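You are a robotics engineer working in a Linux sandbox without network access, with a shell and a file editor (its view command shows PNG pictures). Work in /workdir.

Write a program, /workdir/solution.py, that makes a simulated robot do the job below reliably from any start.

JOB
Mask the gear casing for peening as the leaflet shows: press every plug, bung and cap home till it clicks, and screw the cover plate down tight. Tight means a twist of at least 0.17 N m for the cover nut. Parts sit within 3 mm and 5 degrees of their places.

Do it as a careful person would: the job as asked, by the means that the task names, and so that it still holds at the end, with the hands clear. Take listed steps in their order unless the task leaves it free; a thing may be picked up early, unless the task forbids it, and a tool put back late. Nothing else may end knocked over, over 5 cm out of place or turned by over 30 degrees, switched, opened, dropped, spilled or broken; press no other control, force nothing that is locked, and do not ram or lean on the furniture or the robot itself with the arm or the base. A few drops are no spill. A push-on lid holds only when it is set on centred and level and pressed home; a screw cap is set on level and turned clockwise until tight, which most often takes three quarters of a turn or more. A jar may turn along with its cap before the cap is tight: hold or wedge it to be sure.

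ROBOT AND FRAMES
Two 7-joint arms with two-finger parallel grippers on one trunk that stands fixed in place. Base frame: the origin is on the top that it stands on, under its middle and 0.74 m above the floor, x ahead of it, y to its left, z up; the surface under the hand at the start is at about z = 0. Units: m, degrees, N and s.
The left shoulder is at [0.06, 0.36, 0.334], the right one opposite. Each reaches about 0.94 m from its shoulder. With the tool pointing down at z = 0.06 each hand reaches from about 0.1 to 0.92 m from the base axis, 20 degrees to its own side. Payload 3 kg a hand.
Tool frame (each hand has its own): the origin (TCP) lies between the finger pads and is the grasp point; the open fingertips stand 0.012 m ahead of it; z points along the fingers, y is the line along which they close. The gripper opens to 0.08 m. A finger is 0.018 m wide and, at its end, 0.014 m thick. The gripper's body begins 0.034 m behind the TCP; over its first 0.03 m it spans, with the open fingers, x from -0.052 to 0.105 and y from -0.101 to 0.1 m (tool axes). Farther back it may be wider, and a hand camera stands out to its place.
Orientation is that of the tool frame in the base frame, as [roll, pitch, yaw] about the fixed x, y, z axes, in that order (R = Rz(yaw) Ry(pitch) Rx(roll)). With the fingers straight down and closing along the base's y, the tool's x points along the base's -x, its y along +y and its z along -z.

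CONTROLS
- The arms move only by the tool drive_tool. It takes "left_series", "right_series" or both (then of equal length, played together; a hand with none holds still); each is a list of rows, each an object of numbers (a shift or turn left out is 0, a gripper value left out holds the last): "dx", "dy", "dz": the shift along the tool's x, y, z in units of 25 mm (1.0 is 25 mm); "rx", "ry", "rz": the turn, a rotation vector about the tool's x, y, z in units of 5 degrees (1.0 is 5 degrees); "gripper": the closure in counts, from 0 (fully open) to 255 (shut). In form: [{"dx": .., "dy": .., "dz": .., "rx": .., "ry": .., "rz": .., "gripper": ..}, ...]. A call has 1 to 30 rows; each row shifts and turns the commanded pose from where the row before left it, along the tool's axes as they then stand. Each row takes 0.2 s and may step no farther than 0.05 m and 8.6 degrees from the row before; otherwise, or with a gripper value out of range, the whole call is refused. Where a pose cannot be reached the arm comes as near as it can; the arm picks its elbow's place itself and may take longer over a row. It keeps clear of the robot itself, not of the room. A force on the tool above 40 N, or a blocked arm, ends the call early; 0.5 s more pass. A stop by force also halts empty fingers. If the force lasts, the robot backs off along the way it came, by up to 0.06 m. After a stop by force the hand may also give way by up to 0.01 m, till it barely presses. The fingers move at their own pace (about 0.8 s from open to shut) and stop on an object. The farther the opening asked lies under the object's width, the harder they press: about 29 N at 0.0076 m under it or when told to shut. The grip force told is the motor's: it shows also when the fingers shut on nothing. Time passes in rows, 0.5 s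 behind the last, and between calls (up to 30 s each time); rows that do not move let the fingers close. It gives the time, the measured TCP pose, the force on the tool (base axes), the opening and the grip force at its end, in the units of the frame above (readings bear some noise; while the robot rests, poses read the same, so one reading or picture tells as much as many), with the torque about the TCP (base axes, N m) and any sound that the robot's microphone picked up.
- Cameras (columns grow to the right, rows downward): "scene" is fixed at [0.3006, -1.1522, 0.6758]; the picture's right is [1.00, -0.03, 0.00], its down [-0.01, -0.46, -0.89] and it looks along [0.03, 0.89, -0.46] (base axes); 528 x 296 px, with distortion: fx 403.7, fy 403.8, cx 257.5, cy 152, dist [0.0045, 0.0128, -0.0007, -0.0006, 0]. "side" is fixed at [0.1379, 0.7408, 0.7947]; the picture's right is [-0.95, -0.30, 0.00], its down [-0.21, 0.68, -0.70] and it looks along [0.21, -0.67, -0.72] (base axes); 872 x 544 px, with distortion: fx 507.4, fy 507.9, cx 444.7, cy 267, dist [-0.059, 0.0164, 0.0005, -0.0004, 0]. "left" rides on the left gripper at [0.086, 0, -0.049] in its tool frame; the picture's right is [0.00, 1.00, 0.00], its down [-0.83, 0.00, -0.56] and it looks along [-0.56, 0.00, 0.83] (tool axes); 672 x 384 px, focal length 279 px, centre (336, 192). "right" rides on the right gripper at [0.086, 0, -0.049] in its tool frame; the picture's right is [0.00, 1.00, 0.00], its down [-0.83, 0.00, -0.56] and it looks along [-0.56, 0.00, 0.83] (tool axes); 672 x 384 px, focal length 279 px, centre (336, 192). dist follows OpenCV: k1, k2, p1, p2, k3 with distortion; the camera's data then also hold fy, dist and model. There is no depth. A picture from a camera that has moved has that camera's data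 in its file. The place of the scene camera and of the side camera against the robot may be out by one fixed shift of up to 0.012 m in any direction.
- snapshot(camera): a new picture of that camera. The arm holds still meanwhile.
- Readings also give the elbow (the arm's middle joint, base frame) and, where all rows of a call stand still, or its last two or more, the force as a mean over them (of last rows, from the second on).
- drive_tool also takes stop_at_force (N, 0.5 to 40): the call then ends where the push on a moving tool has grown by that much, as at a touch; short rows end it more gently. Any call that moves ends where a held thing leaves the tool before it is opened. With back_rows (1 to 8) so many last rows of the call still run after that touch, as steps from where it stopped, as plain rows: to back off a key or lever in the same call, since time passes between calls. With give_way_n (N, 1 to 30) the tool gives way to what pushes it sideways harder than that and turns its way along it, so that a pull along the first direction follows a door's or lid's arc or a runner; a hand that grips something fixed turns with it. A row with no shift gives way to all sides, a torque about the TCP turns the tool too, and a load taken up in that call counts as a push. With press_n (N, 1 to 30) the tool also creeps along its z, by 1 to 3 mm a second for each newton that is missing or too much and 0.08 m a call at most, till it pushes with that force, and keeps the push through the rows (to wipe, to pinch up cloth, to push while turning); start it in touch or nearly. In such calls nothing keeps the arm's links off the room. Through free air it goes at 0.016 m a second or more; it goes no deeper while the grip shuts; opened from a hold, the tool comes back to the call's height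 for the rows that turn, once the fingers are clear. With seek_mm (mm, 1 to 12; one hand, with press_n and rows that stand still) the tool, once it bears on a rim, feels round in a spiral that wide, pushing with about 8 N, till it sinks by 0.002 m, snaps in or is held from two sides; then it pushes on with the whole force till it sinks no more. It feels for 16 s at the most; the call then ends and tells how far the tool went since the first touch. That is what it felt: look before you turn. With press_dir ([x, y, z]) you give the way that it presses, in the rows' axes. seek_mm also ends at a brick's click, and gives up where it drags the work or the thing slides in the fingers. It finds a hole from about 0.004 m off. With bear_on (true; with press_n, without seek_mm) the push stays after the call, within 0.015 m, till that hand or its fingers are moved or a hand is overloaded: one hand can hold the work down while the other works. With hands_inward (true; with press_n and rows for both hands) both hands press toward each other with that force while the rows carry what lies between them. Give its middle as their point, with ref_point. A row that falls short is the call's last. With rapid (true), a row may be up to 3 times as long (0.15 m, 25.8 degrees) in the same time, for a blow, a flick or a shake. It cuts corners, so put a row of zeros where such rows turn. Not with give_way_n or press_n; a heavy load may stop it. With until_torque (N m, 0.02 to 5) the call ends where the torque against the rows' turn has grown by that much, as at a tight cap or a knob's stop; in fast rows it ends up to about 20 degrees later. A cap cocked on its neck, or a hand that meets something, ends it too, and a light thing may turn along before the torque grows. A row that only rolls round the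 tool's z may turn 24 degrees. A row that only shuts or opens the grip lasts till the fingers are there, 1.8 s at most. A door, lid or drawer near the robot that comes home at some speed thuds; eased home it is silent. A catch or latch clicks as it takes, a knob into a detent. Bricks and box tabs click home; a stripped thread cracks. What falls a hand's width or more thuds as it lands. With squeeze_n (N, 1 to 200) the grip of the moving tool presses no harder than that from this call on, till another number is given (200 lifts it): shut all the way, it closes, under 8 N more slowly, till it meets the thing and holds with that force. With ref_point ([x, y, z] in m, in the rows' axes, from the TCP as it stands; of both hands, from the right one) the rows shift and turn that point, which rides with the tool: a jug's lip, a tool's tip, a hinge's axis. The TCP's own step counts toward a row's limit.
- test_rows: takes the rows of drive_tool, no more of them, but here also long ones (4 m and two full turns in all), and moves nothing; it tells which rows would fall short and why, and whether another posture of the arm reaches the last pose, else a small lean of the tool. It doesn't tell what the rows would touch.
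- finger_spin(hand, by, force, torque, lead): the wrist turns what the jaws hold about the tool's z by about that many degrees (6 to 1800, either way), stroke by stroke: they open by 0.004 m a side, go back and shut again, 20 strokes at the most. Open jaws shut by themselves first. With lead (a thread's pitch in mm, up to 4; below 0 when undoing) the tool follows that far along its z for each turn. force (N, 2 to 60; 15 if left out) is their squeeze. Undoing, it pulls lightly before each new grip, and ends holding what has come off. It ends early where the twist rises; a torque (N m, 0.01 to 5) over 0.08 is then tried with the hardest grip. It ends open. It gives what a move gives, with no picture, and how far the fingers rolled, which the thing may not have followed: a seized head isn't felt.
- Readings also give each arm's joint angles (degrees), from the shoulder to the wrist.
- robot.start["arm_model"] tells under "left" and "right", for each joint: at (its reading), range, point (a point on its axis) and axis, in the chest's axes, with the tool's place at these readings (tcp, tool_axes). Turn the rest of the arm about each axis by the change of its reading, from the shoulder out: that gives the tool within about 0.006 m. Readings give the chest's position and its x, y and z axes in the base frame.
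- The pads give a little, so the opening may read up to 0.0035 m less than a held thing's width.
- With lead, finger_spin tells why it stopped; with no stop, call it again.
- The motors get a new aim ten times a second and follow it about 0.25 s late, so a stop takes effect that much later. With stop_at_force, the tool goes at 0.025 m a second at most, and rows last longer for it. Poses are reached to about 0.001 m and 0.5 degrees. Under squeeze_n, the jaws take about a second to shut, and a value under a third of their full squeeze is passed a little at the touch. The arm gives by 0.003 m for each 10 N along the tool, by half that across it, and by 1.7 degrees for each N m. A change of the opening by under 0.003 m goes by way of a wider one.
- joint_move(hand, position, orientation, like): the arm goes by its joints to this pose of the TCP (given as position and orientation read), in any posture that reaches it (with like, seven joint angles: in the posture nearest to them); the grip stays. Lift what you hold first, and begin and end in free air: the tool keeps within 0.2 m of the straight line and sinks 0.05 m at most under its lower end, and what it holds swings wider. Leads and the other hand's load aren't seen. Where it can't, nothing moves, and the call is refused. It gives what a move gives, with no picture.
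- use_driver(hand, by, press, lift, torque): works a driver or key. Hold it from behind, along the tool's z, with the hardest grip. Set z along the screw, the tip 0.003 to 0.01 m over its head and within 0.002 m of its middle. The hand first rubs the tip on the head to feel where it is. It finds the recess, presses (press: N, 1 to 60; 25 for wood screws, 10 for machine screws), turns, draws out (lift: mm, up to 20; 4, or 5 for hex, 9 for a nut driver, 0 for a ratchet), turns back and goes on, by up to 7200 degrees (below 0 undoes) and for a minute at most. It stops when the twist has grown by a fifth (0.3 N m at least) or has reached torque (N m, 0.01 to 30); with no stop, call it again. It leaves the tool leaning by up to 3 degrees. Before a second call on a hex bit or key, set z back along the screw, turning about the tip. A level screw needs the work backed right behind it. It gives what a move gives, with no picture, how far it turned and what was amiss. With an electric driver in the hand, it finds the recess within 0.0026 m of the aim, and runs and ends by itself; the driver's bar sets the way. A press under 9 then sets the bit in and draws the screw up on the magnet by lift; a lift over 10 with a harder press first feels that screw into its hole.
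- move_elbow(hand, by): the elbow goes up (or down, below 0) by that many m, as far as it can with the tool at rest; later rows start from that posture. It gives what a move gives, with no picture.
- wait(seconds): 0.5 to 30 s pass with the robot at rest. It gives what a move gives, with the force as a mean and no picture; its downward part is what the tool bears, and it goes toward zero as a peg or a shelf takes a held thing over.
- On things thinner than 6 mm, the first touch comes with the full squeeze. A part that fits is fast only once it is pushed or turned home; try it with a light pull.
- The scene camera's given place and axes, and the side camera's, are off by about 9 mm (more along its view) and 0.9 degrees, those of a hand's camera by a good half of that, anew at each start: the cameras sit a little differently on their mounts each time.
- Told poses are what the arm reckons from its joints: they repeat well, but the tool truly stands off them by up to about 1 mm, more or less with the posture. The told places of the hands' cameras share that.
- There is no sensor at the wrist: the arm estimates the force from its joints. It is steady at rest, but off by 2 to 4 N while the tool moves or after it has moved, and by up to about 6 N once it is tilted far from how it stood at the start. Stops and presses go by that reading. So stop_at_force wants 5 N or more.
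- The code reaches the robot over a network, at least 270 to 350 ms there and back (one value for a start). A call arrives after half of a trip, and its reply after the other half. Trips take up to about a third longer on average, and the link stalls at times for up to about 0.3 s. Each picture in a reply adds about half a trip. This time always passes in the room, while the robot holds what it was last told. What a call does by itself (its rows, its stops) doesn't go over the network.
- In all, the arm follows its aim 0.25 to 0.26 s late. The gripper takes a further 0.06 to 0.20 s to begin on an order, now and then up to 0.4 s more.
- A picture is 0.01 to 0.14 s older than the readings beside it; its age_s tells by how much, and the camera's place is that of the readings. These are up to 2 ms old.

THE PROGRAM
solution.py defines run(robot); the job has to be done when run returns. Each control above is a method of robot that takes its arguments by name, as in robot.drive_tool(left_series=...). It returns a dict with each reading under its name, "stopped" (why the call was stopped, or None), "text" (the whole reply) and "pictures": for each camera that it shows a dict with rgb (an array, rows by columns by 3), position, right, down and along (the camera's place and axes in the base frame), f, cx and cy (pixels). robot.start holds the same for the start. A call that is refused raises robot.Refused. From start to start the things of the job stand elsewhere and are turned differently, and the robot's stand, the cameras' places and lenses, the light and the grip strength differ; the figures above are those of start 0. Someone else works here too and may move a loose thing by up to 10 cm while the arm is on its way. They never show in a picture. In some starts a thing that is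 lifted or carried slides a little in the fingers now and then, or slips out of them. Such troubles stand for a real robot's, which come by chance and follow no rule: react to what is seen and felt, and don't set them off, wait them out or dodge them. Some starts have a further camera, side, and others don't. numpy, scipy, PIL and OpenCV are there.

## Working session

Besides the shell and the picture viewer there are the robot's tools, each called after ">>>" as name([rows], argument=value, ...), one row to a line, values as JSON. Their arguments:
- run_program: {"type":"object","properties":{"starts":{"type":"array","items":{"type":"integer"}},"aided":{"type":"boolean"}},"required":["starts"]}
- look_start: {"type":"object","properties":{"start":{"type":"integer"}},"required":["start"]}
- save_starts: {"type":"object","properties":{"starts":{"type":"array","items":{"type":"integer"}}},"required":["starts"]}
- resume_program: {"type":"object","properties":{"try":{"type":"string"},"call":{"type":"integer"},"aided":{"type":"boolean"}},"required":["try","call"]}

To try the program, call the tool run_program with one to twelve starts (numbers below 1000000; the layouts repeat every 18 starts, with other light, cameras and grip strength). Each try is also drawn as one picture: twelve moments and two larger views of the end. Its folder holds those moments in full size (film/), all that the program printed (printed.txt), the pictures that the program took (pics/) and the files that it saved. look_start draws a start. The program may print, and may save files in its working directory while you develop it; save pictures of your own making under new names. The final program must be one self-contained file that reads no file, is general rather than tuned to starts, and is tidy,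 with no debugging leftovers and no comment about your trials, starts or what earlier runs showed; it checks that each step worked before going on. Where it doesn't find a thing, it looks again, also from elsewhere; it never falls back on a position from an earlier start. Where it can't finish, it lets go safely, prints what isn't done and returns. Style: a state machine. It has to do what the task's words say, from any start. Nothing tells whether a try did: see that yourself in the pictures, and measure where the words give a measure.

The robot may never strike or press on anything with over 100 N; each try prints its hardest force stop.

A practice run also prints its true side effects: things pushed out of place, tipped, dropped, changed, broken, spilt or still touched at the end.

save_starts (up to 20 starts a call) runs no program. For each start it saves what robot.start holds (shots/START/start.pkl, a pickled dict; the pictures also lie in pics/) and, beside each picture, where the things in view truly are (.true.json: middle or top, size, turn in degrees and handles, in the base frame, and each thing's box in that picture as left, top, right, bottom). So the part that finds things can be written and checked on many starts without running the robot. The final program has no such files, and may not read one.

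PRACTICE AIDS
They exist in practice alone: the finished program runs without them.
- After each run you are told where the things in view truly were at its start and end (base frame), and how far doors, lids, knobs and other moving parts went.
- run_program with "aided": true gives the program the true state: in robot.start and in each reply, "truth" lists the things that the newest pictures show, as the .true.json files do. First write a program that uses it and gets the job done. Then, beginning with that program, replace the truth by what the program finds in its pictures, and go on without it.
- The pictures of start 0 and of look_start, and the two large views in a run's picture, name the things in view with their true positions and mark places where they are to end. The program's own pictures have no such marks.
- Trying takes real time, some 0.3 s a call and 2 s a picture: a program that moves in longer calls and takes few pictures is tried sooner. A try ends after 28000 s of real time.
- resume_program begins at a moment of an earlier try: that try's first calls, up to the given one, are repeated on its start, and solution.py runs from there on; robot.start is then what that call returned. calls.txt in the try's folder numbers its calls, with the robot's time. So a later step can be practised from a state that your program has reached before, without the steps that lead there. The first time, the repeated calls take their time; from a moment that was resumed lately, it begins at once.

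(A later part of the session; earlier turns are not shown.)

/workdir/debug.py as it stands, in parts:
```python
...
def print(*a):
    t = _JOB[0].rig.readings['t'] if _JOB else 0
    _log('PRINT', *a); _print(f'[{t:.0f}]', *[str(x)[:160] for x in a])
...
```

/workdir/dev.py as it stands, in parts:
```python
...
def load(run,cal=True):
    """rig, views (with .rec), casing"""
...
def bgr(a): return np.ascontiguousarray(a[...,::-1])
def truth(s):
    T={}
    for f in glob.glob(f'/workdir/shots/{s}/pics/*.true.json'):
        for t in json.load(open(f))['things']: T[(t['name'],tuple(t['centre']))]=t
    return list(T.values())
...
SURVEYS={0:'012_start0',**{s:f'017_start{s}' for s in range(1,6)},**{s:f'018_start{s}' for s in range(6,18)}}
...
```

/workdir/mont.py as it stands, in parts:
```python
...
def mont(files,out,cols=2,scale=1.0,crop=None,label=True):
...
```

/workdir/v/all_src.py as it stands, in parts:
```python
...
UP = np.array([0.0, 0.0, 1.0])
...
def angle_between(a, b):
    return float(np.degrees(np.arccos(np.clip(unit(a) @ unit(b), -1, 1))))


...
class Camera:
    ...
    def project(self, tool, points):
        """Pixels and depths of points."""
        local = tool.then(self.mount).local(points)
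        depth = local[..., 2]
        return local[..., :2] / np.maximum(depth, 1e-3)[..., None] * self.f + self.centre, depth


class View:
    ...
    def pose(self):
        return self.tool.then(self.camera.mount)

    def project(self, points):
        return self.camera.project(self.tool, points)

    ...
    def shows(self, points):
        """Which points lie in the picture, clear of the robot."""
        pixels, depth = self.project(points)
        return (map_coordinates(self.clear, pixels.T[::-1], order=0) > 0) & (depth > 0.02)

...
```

```bash
cd /workdir && cat src/i_job.py
```

```text
# ---------------------------------------------------------- state machine

class State(Enum):
    SURVEY = auto()      # map the bench, calibrate the cameras, find the parts
    CHOOSE = auto()      # plan the next part of the leaflet
    SEARCH = auto()      # look for parts again, from other places
    EXAMINE = auto()     # look at one part closely from two sides
    APPROACH = auto()    # go over the part and see that it is still there
    GRIP = auto()
    CARRY = auto()       # go over its place and see how it sits in the fingers
    REPLAN = auto()      # find another way to put down what the fingers hold
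    SET = auto()         # put it on its seat and drive it home
    LAY = auto()         # put it on a free spot, to grip it better from there
    RELEASE = auto()
    TIGHTEN = auto()     # screw a nut down
    RECOVER = auto()     # get the hand clear after a halted move
    INSPECT = auto()     # look over the finished casing
    FINISH = auto()
    DONE = auto()


# Poses for the survey: x, y to the hand's own side, z, tilt.
WIDE_VIEWS = ((0.38, 0.52, 0.30, 34), (0.40, 0.46, 0.30, 6), (0.40, 0.14, 0.30, 8), (0.33, 0.17, 0.27, 45))
PRESS_FORCES, PULL_FORCE = (22, 32), 8
THREAD_PITCH, NUT_START = 1 * MM, 6.3 * MM      # a nut's thread takes so far over its seat
STROKE_ANGLE, STROKE_TORQUE = 270, 0.25
MOST_SETS, MOST_SEARCHES, MOST_HALTS = 4, 3, 25


class Job:
    """Each state is the method of its name, which gives the next state."""

    def __init__(self, robot):
        self.rig, self.room = Rig(robot), Room()
        self.space = Space(self.rig.arms, self.room.heights())
        self.hand = HANDS[0]
        self.part = self.plan = None
        self.stance = None             # the one that the hand has gone down to
        self.held = None               # the pose of the held part in the tool frame
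        self.width = 0.0               # the opening at which it is held
        self.shift = np.zeros(3)       # of the seat, as the hand's camera sees it from close by
        self.failed = []               # hands and poses at which a move went wrong
        self.turns_left = {kind: 14 + 6 * len(places_of(kind)) for kind in KINDS}
        self.sets = self.searches = self.halts = self.inspections = 0
        self.random = np.random.default_rng(0)

    def run(self):
        state = State.SURVEY
        while state is not State.DONE:
            try:
                state = getattr(self, state.name.lower())()
            except Halted as halt:
                self.note_failure(f"Halted in {state.name.lower()}: {halt}")
                self.halts += 1
                ending = state is State.FINISH or self.halts > MOST_HALTS
                state = State.DONE if state is State.FINISH else State.FINISH if ending else State.RECOVER
        missing = [seat.kind.name for seat in self.room.seats if not seat.done]
        print(f"Not done: {', '.join(missing)}." if missing else "The casing is masked.")

    # -- helpers

    def go(self, hand, posture):
        """Parks the other arm, and brings this one into a posture."""
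        self.hand = hand
        self.rig.travel(other_hand(hand), PARKED, self.space)
        self.rig.travel(hand, posture, self.space)

    def view_from(self, hand, posture):
        self.go(hand, posture)
        self.rig.call("wait", seconds=0.5)
        return self.rig.look(hand)

    def views_from(self, hand, poses):
        """Pictures from those of the poses that the hand can reach."""
        views = []
        for pose in poses:
            posture, _ = self.space.posture(hand, pose, self.rig.joints[hand])
            if posture is not None:
                views.append(self.view_from(hand, posture))
        return views

    def wide_views(self, hand, scatter):
        side = self.rig.arms[hand].side
        offsets = self.random.uniform(-1, 1, (len(WIDE_VIEWS), 3)) * [0.05, 0.08, 60] * scatter
        return self.views_from(hand, [Pose(np.array([x + dx, side * y + 0.04 + dy, z]), pointing_down(yaw, tilt))
                                      for (x, y, z, tilt), (dx, dy, yaw) in zip(WIDE_VIEWS, offsets)])

    def casing_views(self, hand, yaws):
        middle = self.room.casing.p + UP * 0.2
        return self.views_from(hand, [Pose(middle + turn(2, yaw)[:, 0] * 0.01, pointing_down(yaw, 18)) for yaw in yaws])

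    def remap(self):
        self.space = Space(self.rig.arms, self.room.heights())

    def planner(self, part):
        return Planner(self.space, self.room, part, self.rig.joints, self.failed)

    def note_failure(self, message):
        print(message)
        if self.stance:
            self.failed.append((self.hand, self.stance.tool))

    def come_over(self, stance, height, opening=None):
        """Brings the plan's hand to that height over a stance, and gives its picture from there."""
        self.hand, self.stance = self.plan.hand, stance
        self.go(self.hand, stance.above)
        self.rig.glide(self.hand, stance.tool.shifted(UP * height), opening)
        return self.rig.look(self.hand)

    def rise(self, opening=None):
        """Sets the fingers, and lifts the working hand to where it may travel."""
        rig, stance, self.stance = self.rig, self.stance, None
        way_out = stance and rig.arms[self.hand].tool(stance.above).p
        if stance and np.linalg.norm(rig.tool(self.hand).p - stance.tool.p) < np.linalg.norm(way_out - stance.tool.p):
            rig.lift(self.hand, min(stance.tool.p[2] + LOOK_HEIGHT, way_out[2]), opening, way_out)
            opening = None
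        for height in TRAVEL_HEIGHTS:
            rig.lift(self.hand, height - 2 * MM, opening)
            joints, opening = rig.joints, None
            if self.space.clearance(self.hand, joints[self.hand][None], joints[other_hand(self.hand)])[0] > -0.008:
                break

    def shut(self, least, most):
        """Shuts the fingers, and tells whether they stopped on something between those widths."""
        self.rig.drive(self.hand, [closure(0)])
        self.width = self.rig.opening(self.hand)
        return least - 4 * MM < self.width < most + 2 * MM

    def holding(self):
        return self.rig.opening(self.hand) > min(self.width, self.part.kind.width) - 3 * MM

    def let_go(self):
        """Opens the fingers a little, and lifts the hand."""
        self.held = None
        self.rise(self.width + 9 * MM)

    def lost(self):
        print(f"The {self.part.kind.name} has left the fingers.")
        self.let_go()
        return State.SEARCH

    # -- looking

    def survey(self):
        rig, room = self.rig, self.room
        views = [] if self.halts else [rig.view(hand, rig.robot.start["pictures"][hand]) for hand in HANDS]
        for hand in HANDS:
            tool = rig.tool(hand)
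            rig.glide(hand, Pose(np.array([min(tool.p[0], 0.42), tool.p[1], max(tool.p[2], 0.34)]), tool.R))
        views += [view for hand in HANDS for view in self.wide_views(hand, scatter=bool(self.halts))]
        room.casing = find_casing(views, room.seats)
        if room.casing is None:
            raise Halted("the casing doesn't show")
        views = [view for hand in HANDS[::-1] for view in self.casing_views(hand, (-75, 0, 75))] + views
        room.casing, misfit = calibrate(views, room.seats, room.casing)
        if misfit > 0.6 or not room.furnish(views):
            raise Halted("the pictures don't fit the casing and its leaflet")
        room.surveyed = True
        room.detect(views)
        room.detect_plate(views)
        return State.CHOOSE

    def search(self):
        self.searches += 1
        self.remap()
        views = self.casing_views(self.hand, (-60, 60))
        for hand in (self.hand, other_hand(self.hand)):
            views += self.wide_views(hand, scatter=self.searches > 1)
        self.room.loose = []
        self.room.detect(views)
        if not self.room.seats[0].filled:
            self.room.detect_plate(views)
        return State.CHOOSE

    def examine(self):
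        self.part.examined = True
        hand, postures = self.space.viewpoints(self.part.pose.p, self.rig.joints)
        for posture in postures:
            self.room.review(self.view_from(hand, posture))
        return State.CHOOSE

    def inspect(self):
        self.inspections += 1
        views = self.casing_views(self.hand, (-50, 50))
        for seat in self.room.seats:
            pose = self.room.seat_pose(seat)
            if seat.done and not any(self.room.shows_at(view, seat.kind, pose) for view in views):
                print(f"A {seat.kind.name} is off its seat.")
                self.room.clear(seat)
                return State.SEARCH
        return State.FINISH

    # -- choosing

    def choose(self):
        room = self.room
        self.remap()
        waiting = [seat for seat in room.seats if not seat.done and self.turns_left[seat.kind]
                   and (seat.kind is not NUT or room.seats[0].done)]
        if not waiting:
            return State.INSPECT if self.inspections < 3 else State.FINISH
        kind = waiting[0].kind
        self.turns_left[kind] -= 1
        for seat in waiting:
            if seat.kind is kind and seat.filled:
                self.part = room.part_on(seat)
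                self.plan = self.planner(self.part).to_screw(seat)
                return State.TIGHTEN if self.plan else State.CHOOSE
        parts = sorted((part for part in room.loose if part.kind is kind), key=self.urgency)
        for self.part in parts:
            if not self.part.examined and (self.part.tilt > 6 or len(self.part.sights) < 2 or kind is NUT):
                return State.EXAMINE
        for self.part, to_seat in self.moves_for(parts):
            planner = self.planner(self.part)
            self.plan = planner.to_seat(self.part.pose) if to_seat else planner.to_free_spot()
            if self.plan:
                return State.APPROACH
        if self.searches < MOST_SEARCHES:
            return State.SEARCH
        self.turns_left[kind] = self.searches = 0
        return State.CHOOSE

    def urgency(self, part):
        """Parts that gave trouble come last; lying ones first, as few seats suit their grips."""
        troubles = sum(np.linalg.norm(pose.p - part.pose.p) < 0.04 for _, pose in self.failed)
        return troubles // 2, part.tilt < 30, abs(part.pose.p[1] - self.rig.arms[self.hand].shoulder[1])

    def moves_for(self, parts):
        """What to try in turn: a part to its seat, a part to a free spot, a neighbour out of the way."""
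        yield from product(parts, [True])
        yield from product(parts, [False])
        for part, neighbour in product(parts, self.room.loose):
            if neighbour not in parts and np.linalg.norm(neighbour.pose.p - part.pose.p) < 0.07:
                yield neighbour, False

    # -- fetching

    def approach(self):
        plan, part, before = self.plan, self.part, self.part.pose
        self.room.review(self.come_over(plan.pick, LOOK_HEIGHT, plan.pick.opening))
        self.plan = None
        if part in self.room.loose and np.linalg.norm(part.pose.p - before.p) < 8 * MM:
            planner = self.planner(part)
            self.plan = (planner.to_seat(part.pose, [plan.hand], plan.pick.tool) if plan.seat
                         else planner.to_free_spot([plan.hand], plan.pick.tool))
        if self.plan:
            return State.GRIP
        self.note_failure(f"The {part.kind.name} doesn't lie as planned.")
        self.rise()
        return State.CHOOSE

    def grip(self):
        rig, part, kind, pick = self.rig, self.part, self.part.kind, self.plan.pick
        rig.lower(self.hand, pick.tool, 5 * MM, 10, pick.opening)
        tool = rig.tool(self.hand)
        widths = (kind.width, kind.width) if self.plan.seat else (2 * kind.rings[0, 2] + 2 * MM, pick.opening - 5 * MM)
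        if np.linalg.norm(tool.p - pick.tool.p) > 2.5 * MM:
            self.note_failure(f"The fingers didn't get down to the {kind.name}.")
        elif not self.shut(*widths):
            self.note_failure(f"The fingers didn't get the {kind.name}.")
        else:
            self.held, self.sets = squared(tool.inverse().then(part.pose), kind), 0
            self.room.loose.remove(part)
            self.rise()
            return State.CARRY if self.holding() else self.lost()
        self.rise(pick.opening)
        part.examined = False
        return State.EXAMINE

    def carry(self):
        plan, kind = self.plan, self.part.kind
        view = self.come_over(plan.place, kind.entry - kind.seated + 15 * MM if plan.seat else LOOK_HEIGHT)
        if not self.holding():
            return self.lost()
        seen = self.room.in_hand(view, kind, view.tool.then(self.held))
        if seen:
            self.held = view.tool.inverse().then(seen)
        self.sets += 1
        tool = self.tool_for(plan.target)
        if np.linalg.norm(tool.p - plan.place.tool.p) > 3 * MM or turn_between(tool.R, plan.place.tool.R) > 7:
            print(f"The {kind.name} has shifted in the fingers.")
            if self.sets < 2 * MOST_SETS:
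                return State.REPLAN
        if not plan.seat:
            return State.LAY
        self.shift = casing_shift(view, self.room.seats, self.room.casing)
        return State.SET

    def replan(self):
        self.rise()
        if not self.holding():
            return self.lost()
        planner, held = self.planner(self.part), squared(self.held, self.part.kind)
        to_seat = self.plan.seat and self.sets < MOST_SETS and planner.put_down(self.hand, held, planner.free_seats)
        plan = to_seat or planner.put_down(self.hand, held, planner.free_spots)
        if not plan:
            raise Halted("there is no place to put the part down")
        self.plan = plan
        return State.CARRY

    # -- putting on

    def tool_for(self, target):
        """The tool's pose that brings the held part to a target, turned as little as may be."""
        part = self.rig.tool(self.hand).then(self.held)
        if self.part.kind is PLATE:
            turned = min(target.R @ turn(2, (0, 180)), key=lambda axes: turn_between(axes, part.R))
            return Pose(target.p, turned).then(self.held.inverse())
        return leaned(part, target.p, target.R[:, 2]).then(self.held.inverse())

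    def set(self):
        kind = self.part.kind
        home = self.tool_for(self.plan.target.shifted(self.shift))
        seated = self.slip_on(home) if kind in (PLATE, NUT) else self.press_home(home)
        if not self.holding():
            return self.lost()
        if seated:
            return State.RELEASE
        self.note_failure(f"The {kind.name} didn't go home.")
        return State.REPLAN

    def height_over(self, home):
        return self.rig.tool(self.hand).p[2] - home.p[2]

    def feel_in(self, force):
        """Eases off, and lets the held part feel its way in, straight down."""
        self.rig.lift(self.hand, self.rig.tool(self.hand).p[2] + 3 * MM)
        down = self.rig.tool(self.hand).R.T @ -UP
        return self.rig.drive(self.hand, [{}] * 10, press_n=force, seek_mm=3, press_dir=down.tolist())

    def slip_on(self, home):
        """Lowers the plate over its studs, or a nut onto the start of its thread."""
        kind = self.part.kind
        rest = home.shifted(UP * NUT_START * (kind is NUT))
        self.rig.lower(self.hand, rest.shifted(-UP * 1.5 * MM), kind.entry - kind.seated + 4 * MM, 7)
        if self.height_over(rest) > 1.5 * MM:
            self.feel_in(6)
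        return self.height_over(rest) < 2 * MM

    def press_home(self, home):
        """Presses till the part clicks; where it meets the rim, it feels its way in first."""
        kind = self.part.kind
        for force in PRESS_FORCES:
            deep = home.shifted(-UP * force * 0.27 * MM)
            reply = self.rig.lower(self.hand, deep, kind.entry - kind.seated + home.p[2] - deep.p[2] + 2 * MM, force)
            if "snap" in reply["text"] or self.height_over(home) > 5 * MM and "snap" in self.feel_in(12)["text"]:
                return True
            home = Pose(np.r_[self.rig.tool(self.hand).p[:2], home.p[2]], home.R)
        return self.height_over(home) < 1.5 * MM and self.is_fast(home)

    def is_fast(self, home):
        """Tries the held part with a light pull."""
        self.rig.lift(self.hand, home.p[2])
        rows = rows_between(home, home.shifted(UP * 8 * MM), CONTACT_SPEED)
        return bool(self.rig.drive(self.hand, rows, stop_at_force=PULL_FORCE)["stopped"])

    def release(self):
        room, seat = self.room, self.plan.seat
        self.let_go()
        view = self.rig.look(self.hand)
        pose = self.plan.target.shifted(UP * NUT_START * (seat.kind is NUT))
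        if not room.shows_at(view, seat.kind, pose):
            print(f"The {seat.kind.name} didn't stay on its seat.")
            return State.SEARCH
        room.fitted.append(Part(seat.kind, pose))
        seat.filled, seat.done = True, seat.kind is not NUT
        self.searches = 0
        room.review(view)
        return State.CHOOSE

    def lay(self):
        self.rig.lower(self.hand, self.tool_for(self.plan.target).shifted(-UP * MM), 6 * MM, 6)
        self.part = Part(self.part.kind, self.rig.tool(self.hand).then(self.held))
        self.room.loose.append(self.part)
        self.let_go()
        return State.EXAMINE

    # -- screwing

    def stroke(self, start):
        """Turns the nut, then opens and goes back to that start of the next stroke.

        Gives how far it turned, and whether the torque stopped it.
        """
        rig, hand, degrees = self.rig, self.hand, STROKE_ANGLE
        wrist = rig.joints[hand][6]
        stopped = bool(rig.drive(hand, twist(degrees, THREAD_PITCH), until_torque=STROKE_TORQUE)["stopped"])
        if stopped:
            rolled = abs(rig.joints[hand][6] - wrist)
            degrees = rolled + wrap(heading(start.R[:, 0]) - heading(rig.tool(hand).R[:, 0]) - rolled)
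        back = twist(-degrees)
        there = reduce(Pose.then, map(step_of, back), rig.aims[hand])
        rig.drive(hand, [closure(self.plan.pick.opening)] + back + rows_between(there, start, CAREFUL_SPEED) + [{}])
        return degrees, stopped

    def tighten(self):
        """The nut is tight once it stops twice at one angle, or once the fingers slip round it on its seat."""
        plan, nut, view = self.plan, self.part, self.come_over(self.plan.pick, 25 * MM, self.plan.pick.opening)
        start = plan.pick.tool.shifted(casing_shift(view, self.room.seats, self.room.casing))
        self.rig.lower(self.hand, start, 3 * MM, 10)
        travel, turned, stops, tight = nut.pose.p[2] - plan.target.p[2], 0.0, 0, False
        while not tight and self.shut(NUT.width, NUT.width):
            sunk = min(travel, (turned + STROKE_ANGLE / 2) / 360 * THREAD_PITCH)
            degrees, stopped = self.stroke(start.shifted(-UP * sunk))
            turned, stops = turned + max(degrees, 20), (stops if degrees < 60 else 0) + stopped
            tight = stops > 2 or turned / 360 > travel / THREAD_PITCH + 1.5
        self.rise(plan.pick.opening)
        view = self.rig.look(self.hand)
        nut.pose.p[2] = np.clip(self.room.height_of(view, nut), plan.target.p[2], plan.target.p[2] + NUT_START)
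        if not self.room.shows_at(view, NUT, nut.pose):
            print("The cover nut has come off its stud.")
            self.room.clear(plan.seat)
            return State.SEARCH
        plan.seat.done = tight and nut.pose.p[2] < plan.target.p[2] + 1.5 * MM
        return State.CHOOSE

    # -- troubles and the end

    def recover(self):
        if not self.room.surveyed:
            return State.SURVEY
        if self.held is not None:
            return State.REPLAN
        self.rise()
        return State.CHOOSE

    def finish(self):
        if self.held is not None:
            tool = self.rig.tool(self.hand)
            self.rig.lower(self.hand, Pose(np.r_[tool.p[:2], 10 * MM], tool.R), 1, 6)
            self.let_go()
        self.rise()
        self.go(self.hand, PARKED)
        return State.DONE


def run(robot):
    Job(robot).run()
```

```bash
cd /workdir && cat dev.py t5.py t7.py ed.py mont.py; ls runs
```

```text
import glob,pickle,json,sys,time
_src=''.join(open(f).read() for f in sorted(glob.glob('/workdir/src/*.py')))
open('/workdir/v/all_src.py','w').write(_src)
exec(compile(_src,'/workdir/v/all_src.py','exec'))
from mont import mont
np.set_printoptions(suppress=True,precision=2,linewidth=170)
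def tool_of(d,h): return Pose(np.array(d[h+'_position']),Rotation.from_euler('xyz',d[h+'_orientation'],degrees=True).as_matrix())
import PIL.Image,os
class FakeRobot:
    class Refused(Exception): pass
    def __init__(s,n): s.start=pickle.load(open(f'/workdir/shots/{n%18}/start.pkl','rb'))
def load(run,cal=True):
    """rig, views (with .rec), casing"""
    d=f'/workdir/runs/{run}';n=int(run.split('start')[1]); robot=FakeRobot(n)
    if os.path.exists(d+'/start.pkl'): robot.start=pickle.load(open(d+'/start.pkl','rb'))
    rig=Rig(robot);V=[];casing=None
    files=sorted(f for f in glob.glob(d+'/pics/*.png') if not os.path.basename(f).startswith('000'))
    recs=pickle.load(open(d+'/views.pkl','rb'))
    assert len(files)==len(recs),(len(files),len(recs))
    if cal and os.path.exists(d+'/cal.pkl'):
        c=pickle.load(open(d+'/cal.pkl','rb'));casing=Pose(*c['casing'])
        for h in HANDS: rig.cameras[h].mount=Pose(*c['mounts'][h])
    class Lazy(list):
        def __getitem__(s,i):
            if isinstance(i,slice): return [s[j] for j in range(len(s))[i]]
            v=list.__getitem__(s,i)
            if isinstance(v,tuple):
                f,r=v; rig.readings.update(r['readings'])
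                v=rig.view(r['hand'],dict(r['picture'],rgb=np.array(PIL.Image.open(f).convert('RGB'))));v.rec=r;s[i]=v
            return v
        def __iter__(s): return (s[i] for i in range(len(s)))
    V=Lazy(zip(files,recs));V.recs=recs
    V.first=[rig.view(h,robot.start['pictures'][h]) for h in HANDS]
    return rig,V,casing
def outline_on(rgb,mask,col=(255,0,255),s=1):
    a=cv2.resize(rgb,None,fx=s,fy=s,interpolation=cv2.INTER_CUBIC) if s!=1 else rgb.copy()
    m=cv2.resize(mask.astype(np.float32),None,fx=s,fy=s,interpolation=cv2.INTER_LINEAR)>0.5
    cs,_=cv2.findContours(m.astype(np.uint8),cv2.RETR_LIST,cv2.CHAIN_APPROX_NONE); cv2.drawContours(a,cs,-1,col,1); return a
def bgr(a): return np.ascontiguousarray(a[...,::-1])
def truth(s):
    T={}
    for f in glob.glob(f'/workdir/shots/{s}/pics/*.true.json'):
        for t in json.load(open(f))['things']: T[(t['name'],tuple(t['centre']))]=t
    return list(T.values())
KIND={k.name:k for k in KINDS}
def rect(v,z,x0,x1,y0,y1,k=2,origin=(0,0),grid=20):
    X,Y=np.meshgrid(np.arange(x0,x1,1/k),np.arange(y0,y1,1/k),indexing='ij')
    px,d=v.project(np.stack([X/1000+origin[0],Y/1000+origin[1],X*0+z/1000],-1))
    a=cv2.remap(bgr(v.rgb),px[...,0].astype(np.float32),px[...,1].astype(np.float32),cv2.INTER_CUBIC)
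    for x in range(-1000,1000,grid):
        if x0<=x<x1: a[int((x-x0)*k),::4]=(255,0,255); cv2.putText(a,str(x),(0,int((x-x0)*k)),0,0.35,(0,255,255))
        if y0<=x<y1: a[::4,int((x-y0)*k)]=(255,0,255); cv2.putText(a,str(x),(int((x-y0)*k),10),0,0.3,(0,255,255))
    return a
def compare(room,s):
    T=truth(s);used=set();out=[]
    for t in T:
        c=[(np.linalg.norm(p.pose.p-t['centre']),i) for i,p in enumerate(room.loose) if p.kind.name==t['name']]
        d,i=min(c) if c else (1,None)
        if d>0.02: out.append(f"MISS {t['name']} {t['centre']} t{t['tilt']}"); continue
        used.add(i);p=room.loose[i];e=(p.pose.p-t['centre'])*1000
        if d>0.0035 or abs(p.tilt-t['tilt'])>6: out.append(f"{t['name']} {t['centre']} e{np.round(e,1)} t{t['tilt']}/{p.tilt:.0f} n{len(p.sights)}")
    for i,p in enumerate(room.loose):
        if i not in used: out.append(f"extra {p.kind.name} {np.round(p.pose.p*1000)} t{p.tilt:.0f} n{len(p.sights)}")
    return out
def hpic(room,h=None):
    h=room.heights() if h is None else h
    return cv2.applyColorMap(np.uint8(np.clip(np.sqrt(np.maximum(h,0)/0.2),0,1)*255),cv2.COLORMAP_TURBO)
SURVEYS={0:'012_start0',**{s:f'017_start{s}' for s in range(1,6)},**{s:f'018_start{s}' for s in range(6,18)}}
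def surveyed(s):
    rig,V,casing=load(SURVEYS[s]); vs=V[-14:]
    vs.sort(key=lambda v:v.tool.p[2]>0.25); vs=vs[:6]+V.first+vs[6:]
    room=Room();room.casing=casing;ok=room.furnish(vs);room.surveyed=True
    room.detect(vs);room.detect_plate(vs)
    return rig,room,vs,ok
from dev import *
def one(s):
    cv2.setNumThreads(1)
    t=time.time();rig,room,vs,ok=surveyed(s)
    out=compare(room,s)
    for p in room.loose:
        if p.kind is PLATE: p.sights=[0,0]
    pickle.dump(dict(casing=(room.casing.p,room.casing.R),ground=room.ground.astype(np.float16),barred=room.barred,parts=[(p.kind.name,p.pose.p,p.pose.R,len(p.sights),p.proof) for p in room.loose]),open(f'v/room{s}.pkl','wb'))
    cv2.imwrite(f'v/h{s}.png',hpic(room)[::3,300:1650:3])
    return f'{s} {"" if ok else "NOSTAND"} n{len(room.loose)} {time.time()-t:.0f}s '+' | '.join(out)
if __name__=='__main__':
    from multiprocessing import Pool
    for o in Pool(2).imap(one,[int(a) for a in sys.argv[1:]] or range(18)): print(o,flush=True)
from dev import *
class FakeRig:
    def __init__(s,n):
        st=pickle.load(open(f'shots/{n}/start.pkl','rb'))
        s.arms={h:Arm(h,st['arm_model'][h],np.array(st['chest position'])) for h in HANDS}
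        s.joints={h:PARKED for h in HANDS}
def job_of(s):
    d=pickle.load(open(f'v/room{s}.pkl','rb'))
    import dev; dev.Rig=lambda r:r
    J=Job(FakeRig(s))
    r=J.room; r.casing=Pose(*d['casing']); r.ground=d['ground'].astype(np.float32); r.barred=d['barred']; r.surveyed=True
    r.floor=cv2.morphologyEx(r.ground, cv2.MORPH_OPEN, np.ones((27, 27), np.uint8))
    r.loose=[Part(KIND[n],Pose(p,R),[0]*k,False,pr) for n,p,R,k,pr in d['parts']]
    for p in r.loose:
        if p.kind is PLATE: p.pose=flat_pose(*p.pose.p[:2],heading(p.pose.R[:,0]),0.009 if p.pose.p[2]>0.007 else 0.005)
    if s==12 and sum(p.kind is NUT for p in r.loose)<2: r.loose.append(Part(NUT,flat_pose(.235,-.37,0,.0114),[0,0]))
    return J
def one(s):
    cv2.setNumThreads(1)
    J=job_of(s); r=J.room; out=[]; T=time.time(); worst=0
    while True:
        t=time.time(); st=J.choose(); dt=time.time()-t; worst=max(worst,dt)
        if st is State.EXAMINE:
            J.part.examined=True
            h,ps=J.space.viewpoints(J.part.pose.p,J.rig.joints)
            if not ps: out.append(f'   NO VIEW {J.part.kind.name} {np.round(J.part.pose.p*1000)}')
        elif st is State.SEARCH: J.searches=99
        elif st is State.TIGHTEN: J.plan.seat.done=True
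        elif st is State.APPROACH:
            pl=J.plan;p=pl.part;g=p.pose.inverse().then(pl.pick.tool)
            rt=[J.space.route(pl.hand,a,b,PARKED) for a,b in((J.rig.joints[pl.hand],pl.pick.above),(pl.pick.above,pl.place.above))]
            line=f"   {p.kind.name:11s} {np.round(p.pose.p*1000)} t{p.tilt:3.0f} {pl.hand[0]} {'' if pl.seat else 'RELAY '+str(np.round(pl.target.p*1000))+' t%.0f'%angle_between(pl.target.R[:,2],UP)} c{pl.cost:.1f} {pl.pick.cost:.1f} {pl.place.cost:.1f} th{angle_between(-g.R[:,2],UP):.0f} o{np.hypot(*g.p[:2])*1000:.1f} z{(g.p[2]+p.kind.length/2)*1000:.1f} w{(pl.pick.opening-p.kind.width)*1000:.0f} lean{angle_between(-pl.pick.tool.R[:,2],UP):.0f} roll{np.degrees(pl.pick.tool.R[2,1]):.0f} skew{np.degrees(np.arcsin(g.R[2,1])):.0f} {[x and len(x) for x in rt]} {dt:.1f}s"
            if ALL or not pl.seat or pl.cost>7 or None in rt or dt>12 or pl.pick.opening-p.kind.width<9*MM: out.append(line)
            r.loose.remove(p); J.hand=pl.hand; J.searches=0
            if pl.seat: r.fitted.append(Part(p.kind,pl.target)); pl.seat.filled=True; pl.seat.done=p.kind is not NUT
            else: r.loose.append(Part(p.kind,pl.target,[0,0],True))
            J.rig.joints={h:pl.place.above if h==pl.hand else PARKED for h in HANDS}
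        elif st is not State.CHOOSE: break
    left=[f'{p.kind.name} {np.round(p.pose.p*1000)} t{p.tilt:.0f}' for p in r.loose]
    return '\n'.join([f'start {s} {time.time()-T:.0f}s worst {worst:.0f}s done {sum(x.done for x in r.seats)} LEFT {left}']+out)
ALL=os.environ.get('ALL')
if __name__=='__main__':
    from multiprocessing import Pool
    for o in Pool(2).imap(one,[int(a) for a in sys.argv[1:]] or range(18)): print(o,flush=True)
def sub(f,a,b,n=1):
    f='/workdir/src/'+f
    s=open(f).read(); assert a in s,(f,a); open(f,'w').write(s.replace(a,b,n))
def cut(f,a,z,b):
    """replace from start of a up to start of z"""
    f='/workdir/src/'+f
    s=open(f).read(); i=s.index(a); j=len(s) if z is None else s.index(z,i); open(f,'w').write(s[:i]+b+s[j:])
import sys,cv2,numpy as np,os
def mont(files,out,cols=2,scale=1.0,crop=None,label=True):
    ims=[]
    for f in files:
        a=cv2.imread(f) if isinstance(f,str) else f
        if crop: a=a[crop[1]:crop[3],crop[0]:crop[2]]
        if scale!=1: a=cv2.resize(a,None,fx=scale,fy=scale,interpolation=cv2.INTER_CUBIC if scale>1 else cv2.INTER_AREA)
        a=np.ascontiguousarray(a)
        if isinstance(f,str) and label: cv2.putText(a,os.path.basename(f)[:-4],(4,16),0,0.5,(255,0,255),1)
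        ims.append(a)
    h=max(a.shape[0] for a in ims);w=max(a.shape[1] for a in ims)
    ims=[cv2.copyMakeBorder(a,0,h-a.shape[0]+2,0,w-a.shape[1]+2,0) for a in ims]
    while len(ims)%cols: ims.append(np.zeros_like(ims[0]))
    cv2.imwrite(out,np.vstack([np.hstack(ims[i:i+cols]) for i in range(0,len(ims),cols)]))
if __name__=='__main__':
    import argparse
    p=argparse.ArgumentParser();p.add_argument('f',nargs='+');p.add_argument('-o',default='v/m.png');p.add_argument('-c',type=int,default=2);p.add_argument('-s',type=float,default=1);p.add_argument('-r',type=int,nargs=4)
    a=p.parse_args();mont(a.f,a.o,a.c,a.s,a.r)
002_start0
003_start0
004_start0
005_start0
006_start0
007_start0
008_start0
009_start0
010_start0
010_start13
010_start17
010_start2
010_start3
010_start5
010_start6
010_start8
011_start13
012_start0
013_start0
014_start1
014_start2
014_start3
014_start4
014_start5
014_start6
015_start0
016_start0
017_start1
017_start2
017_start3
017_start4
017_start5
017_start6
018_start10
018_start11
018_start12
018_start13
018_start14
018_start15
018_start16
018_start17
018_start6
018_start7
018_start8
018_start9
```

```bash
cd /workdir && cat > t22.py <<'E'
from dev import *
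for s in range(18):
    T=truth(s)
    d=pickle.load(open(f'v/room{s}.pkl','rb'))
    print(s,[(np.round(np.array(t['centre'])*1000).astype(int).tolist(),t['tilt']) for t in T if t['name']=='cover nut'],'|',[(np.round(p*1000).astype(int).tolist(),round(angle_between(R[:,2],UP)),k) for n,p,R,k,pr in d['parts'] if n=='cover nut'])
    print('     ',[(t['name'][:7],t['tilt']) for t in T if t['tilt']>3 and t['name']!='cover nut'])
E
OMP_NUM_THREADS=1 python3 t22.py
```

```text
0 [([161, -149, 8], 0)] | [([161, -149, 8], 1, 5), ([455, -244, 12], 0, 7)]
      [('wide pl', 8), ('wide pl', 74)]
1 [([503, -47, 8], 0)] | [([503, -46, 7], 0, 7), ([368, -400, 11], 1, 5)]
      [('small p', 96), ('wide pl', 101)]
2 [([83, 115, 8], 0)] | [([83, 115, 7], 2, 6), ([564, -43, 8], 0, 7)]
      [('small p', 96), ('wide pl', 101)]
3 [([575, -256, 8], 0)] | [([401, -99, 12], 4, 7), ([576, -257, 8], 0, 4)]
      []
4 [([470, -67, 8], 0)] | [([423, 45, 7], 1, 5), ([469, -67, 7], 0, 7)]
      [('small p', 96)]
5 [([394, -302, 8], 0)] | [([502, 66, 8], 2, 7), ([394, -302, 8], 1, 3)]
      [('small p', 107), ('small p', 96), ('wide pl', 101)]
6 [([576, -268, 8], 0)] | [([138, -245, 8], 1, 5), ([577, -268, 8], 1, 5)]
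      [('wide pl', 4)]
7 [([171, -32, 8], 0)] | [([171, -32, 8], 2, 7), ([623, -213, 8], 1, 4)]
      [('small p', 96), ('small p', 96), ('wide pl', 4)]
8 [([225, -315, 10], 23)] | [([544, -207, 8], 1, 6), ([224, -315, 8], 1, 2)]
      []
9 [([181, 68, 8], 0)] | [([180, 68, 8], 1, 6), ([406, -21, 8], 1, 7)]
      []
10 [([430, -444, 8], 0), ([492, -23, 8], 0)] | [([492, -22, 7], 0, 7), ([429, -443, 8], 1, 5)]
      [('wide pl', 101)]
11 [([440, -421, 12], 0)] | [([440, -421, 11], 1, 4), ([465, -491, 7], 1, 5)]
      [('small p', 96), ('small p', 115), ('wide pl', 101)]
12 [([340, -378, 12], 0)] | [([340, -378, 12], 0, 4)]
      [('small p', 96), ('stud ca', 88)]
13 [([393, -328, 8], 0)] | [([281, -275, 7], 0, 4), ([393, -327, 8], 1, 3)]
      [('stud ca', 88)]
14 [([349, -303, 8], 0)] | [([507, -17, 7], 1, 7), ([350, -303, 8], 2, 4)]
      [('small p', 96)]
15 [([603, -230, 8], 0)] | [([455, -204, 11], 0, 7), ([604, -230, 7], 0, 4)]
      [('stud ca', 88)]
16 [([350, -168, 12], 0)] | [([350, -168, 11], 0, 7), ([381, -366, 7], 1, 4)]
      [('small p', 96), ('wide pl', 101), ('stud ca', 88)]
17 [([306, -215, 8], 0)] | [([306, -215, 8], 2, 7), ([449, -382, 12], 1, 6)]
      [('small p', 96)]
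```

```bash
cd /workdir && grep -n -i "nut\|^[A-Z]" runs/015_start0/log.txt | head -120 | cut -c1-160
```

```text
1:SURVEY 
44:    cover nut [ 454.8 -244.6   11.5] t0 n7 
52:    cover nut [ 160.7 -150.1    7.7] t1 n4 
54:CHOOSE 
56:APPROACH cover plate
61:GRIP cover plate
66:CARRY cover plate
70:PRINT The cover plate has left the fingers.
72:SEARCH 
107:    cover nut [ 454.7 -244.7   11.7] t0 n5 
110:    cover nut [ 160.6 -149.8    7.8] t0 n3 
112:CHOOSE 
114:APPROACH cover plate
120:GRIP cover plate
125:CARRY cover plate
129:PRINT The cover plate has left the fingers.
131:SEARCH 
166:    cover nut [ 454.8 -244.5   11.5] t0 n5 
169:    cover nut [ 163.1 -145.3   11.9] t79 n3 
171:CHOOSE 
173:APPROACH cover plate
179:GRIP cover plate
184:CARRY cover plate
190:SET cover plate
192:RELEASE cover plate
196:CHOOSE 
197:EXAMINE cover nut
203:    cover nut [ 159.7 -149.1   12.5] t66 n2 
204:CHOOSE 
205:EXAMINE cover nut
211:    cover nut [ 160.5 -149.3   11.4] t64 n4 
212:CHOOSE 
213:  plan left cover nut [ 160.5 -149.3   11.4] t64 -> [305.3 -24.1  79.4] cost 5.2 1.5 0.6 th56 o1.5 z15.4 w18 cpu 0.8
214:APPROACH cover nut
218:  plan left cover nut [ 160.8 -149.3   10.6] t63 -> [305.3 -24.1  79.4] cost 4.9 1.0 0.9 th56 o1.5 z15.4 w18 cpu 0.4
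219:GRIP cover nut
224:CARRY cover nut
231:SET cover nut
235:RELEASE cover nut
238:    shows_at ('cover nut', np.False_)
239:PRINT The cover nut didn't stay on its seat.
240:SEARCH 
275:    cover nut [ 454.9 -244.6   11.6] t0 n5 
278:    cover nut [309.7 -31.   83.3] t80 n6 
279:CHOOSE 
280:EXAMINE cover nut
287:    cover nut [309.8 -31.3  84.2] t69 n7 
288:CHOOSE 
289:  plan left cover nut [309.8 -31.3  84.2] t69 -> [374.3 -24.2  79.4] cost 2.5 1.0 0.2 th0 o0.0 z15.4 w18 cpu 0.3
290:APPROACH cover nut
295:  plan left cover nut [309.6 -31.1  84.7] t68 -> [374.3 -24.2  79.4] cost 2.4 0.7 0.4 th0 o0.0 z15.4 w18 cpu 0.4
296:GRIP cover nut
301:CARRY cover nut
308:SET cover nut
312:RELEASE cover nut
315:    shows_at ('cover nut', np.True_)
316:CHOOSE 
317:  plan left cover nut [ 454.9 -244.6   11.6] t0 -> [305.3 -24.1  79.4] cost 3.4 0.7 0.5 th0 o0.0 z13.9 w18 cpu 0.7
318:APPROACH cover nut
322:  plan left cover nut [ 454.9 -244.8   11.5] t1 -> [305.3 -24.1  79.4] cost 2.4 0.6 0.6 th0 o0.0 z13.9 w18 cpu 0.2
323:GRIP cover nut
328:CARRY cover nut
334:SET cover nut
336:RELEASE cover nut
339:    shows_at ('cover nut', np.True_)
340:CHOOSE 
341:TIGHTEN cover nut
385:    shows_at ('cover nut', np.True_)
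386:CHOOSE 
387:TIGHTEN cover nut
434:    shows_at ('cover nut', np.True_)
435:CHOOSE 
437:APPROACH small bung
442:GRIP small bung
447:CARRY small bung
453:SET small bung
455:RELEASE small bung
459:CHOOSE 
461:APPROACH large bung
467:GRIP large bung
472:CARRY large bung
478:SET large bung
480:RELEASE large bung
484:CHOOSE 
485:EXAMINE wide plug
495:CHOOSE 
497:APPROACH wide plug
502:GRIP wide plug
507:CARRY wide plug
513:SET wide plug
515:RELEASE wide plug
519:CHOOSE 
520:EXAMINE wide plug
528:CHOOSE 
530:APPROACH wide plug
535:GRIP wide plug
540:CARRY wide plug
546:SET wide plug
548:RELEASE wide plug
552:CHOOSE 
554:APPROACH stud cap
560:GRIP stud cap
565:CARRY stud cap
572:SET stud cap
574:RELEASE stud cap
578:CHOOSE 
580:APPROACH stud cap
589:PRINT approach: it found no way there; nothing moved
590:RECOVER stud cap
591:CHOOSE 
593:APPROACH stud cap
599:PRINT approach: it found no way there; nothing moved
600:RECOVER stud cap
601:CHOOSE 
603:APPROACH stud cap
606:PRINT approach: the hand fell short
607:RECOVER stud cap
609:CHOOSE 
611:APPROACH stud cap
614:PRINT approach: the hand fell short
```

```bash
cd /workdir && cat > t23.py <<'E'
from dev import *
def crop(v,p,r=0.022,S=110):
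    c,d=v.project(p)
    if d<0.03 or not v.shows(p[None])[0]: return None
    h=r*v.camera.f/d
    M=np.array([[S/(2*h),0,-(c[0]-h)*S/(2*h)],[0,S/(2*h),-(c[1]-h)*S/(2*h)]])
    a=cv2.warpAffine(bgr(v.rgb),M,(S,S),flags=cv2.INTER_CUBIC)
    cv2.putText(a,'%.0f'%(np.linalg.norm(p-v.pose.p)*1000),(2,10),0,0.35,(255,0,255))
    return a
if __name__=='__main__':
    ims=[]
    for s,p in [(8,(225,-315,10)),(12,(235,-370,11)),(0,(161,-149,8)),(3,(401,-99,12)),(6,(576,-268,8)),(11,(465,-491,7))]:
        rig,V,casing=load(SURVEYS[s]);p=np.array(p)/1000
        vs=sorted(V[-14:]+V.first,key=lambda v:np.linalg.norm(v.pose.p-p))
        c=[a for a in (crop(v,p) for v in vs) if a is not None][:8]
        ims+=c+[np.zeros((110,110,3),np.uint8)]*(8-len(c))
    rig,V,casing=load('015_start0');p=np.array([161,-149,8])/1000
    idx=[i for i,r in enumerate(V.recs) if r['state'] in('examine','approach','carry','release')][:24]
    c=[a for a in (crop(V[i],p) for i in idx) if a is not None][:8];ims+=c+[np.zeros((110,110,3),np.uint8)]*(8-len(c))
    p=np.array([309.7,-31,83])/1000
    c=[a for a in (crop(V[i],p) for i in idx[8:]) if a is not None][:8];ims+=c+[np.zeros((110,110,3),np.uint8)]*(8-len(c))
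    mont(ims,'v/m.png',8)
E
OMP_NUM_THREADS=1 python3 t23.py
```

```text
(no output)
```

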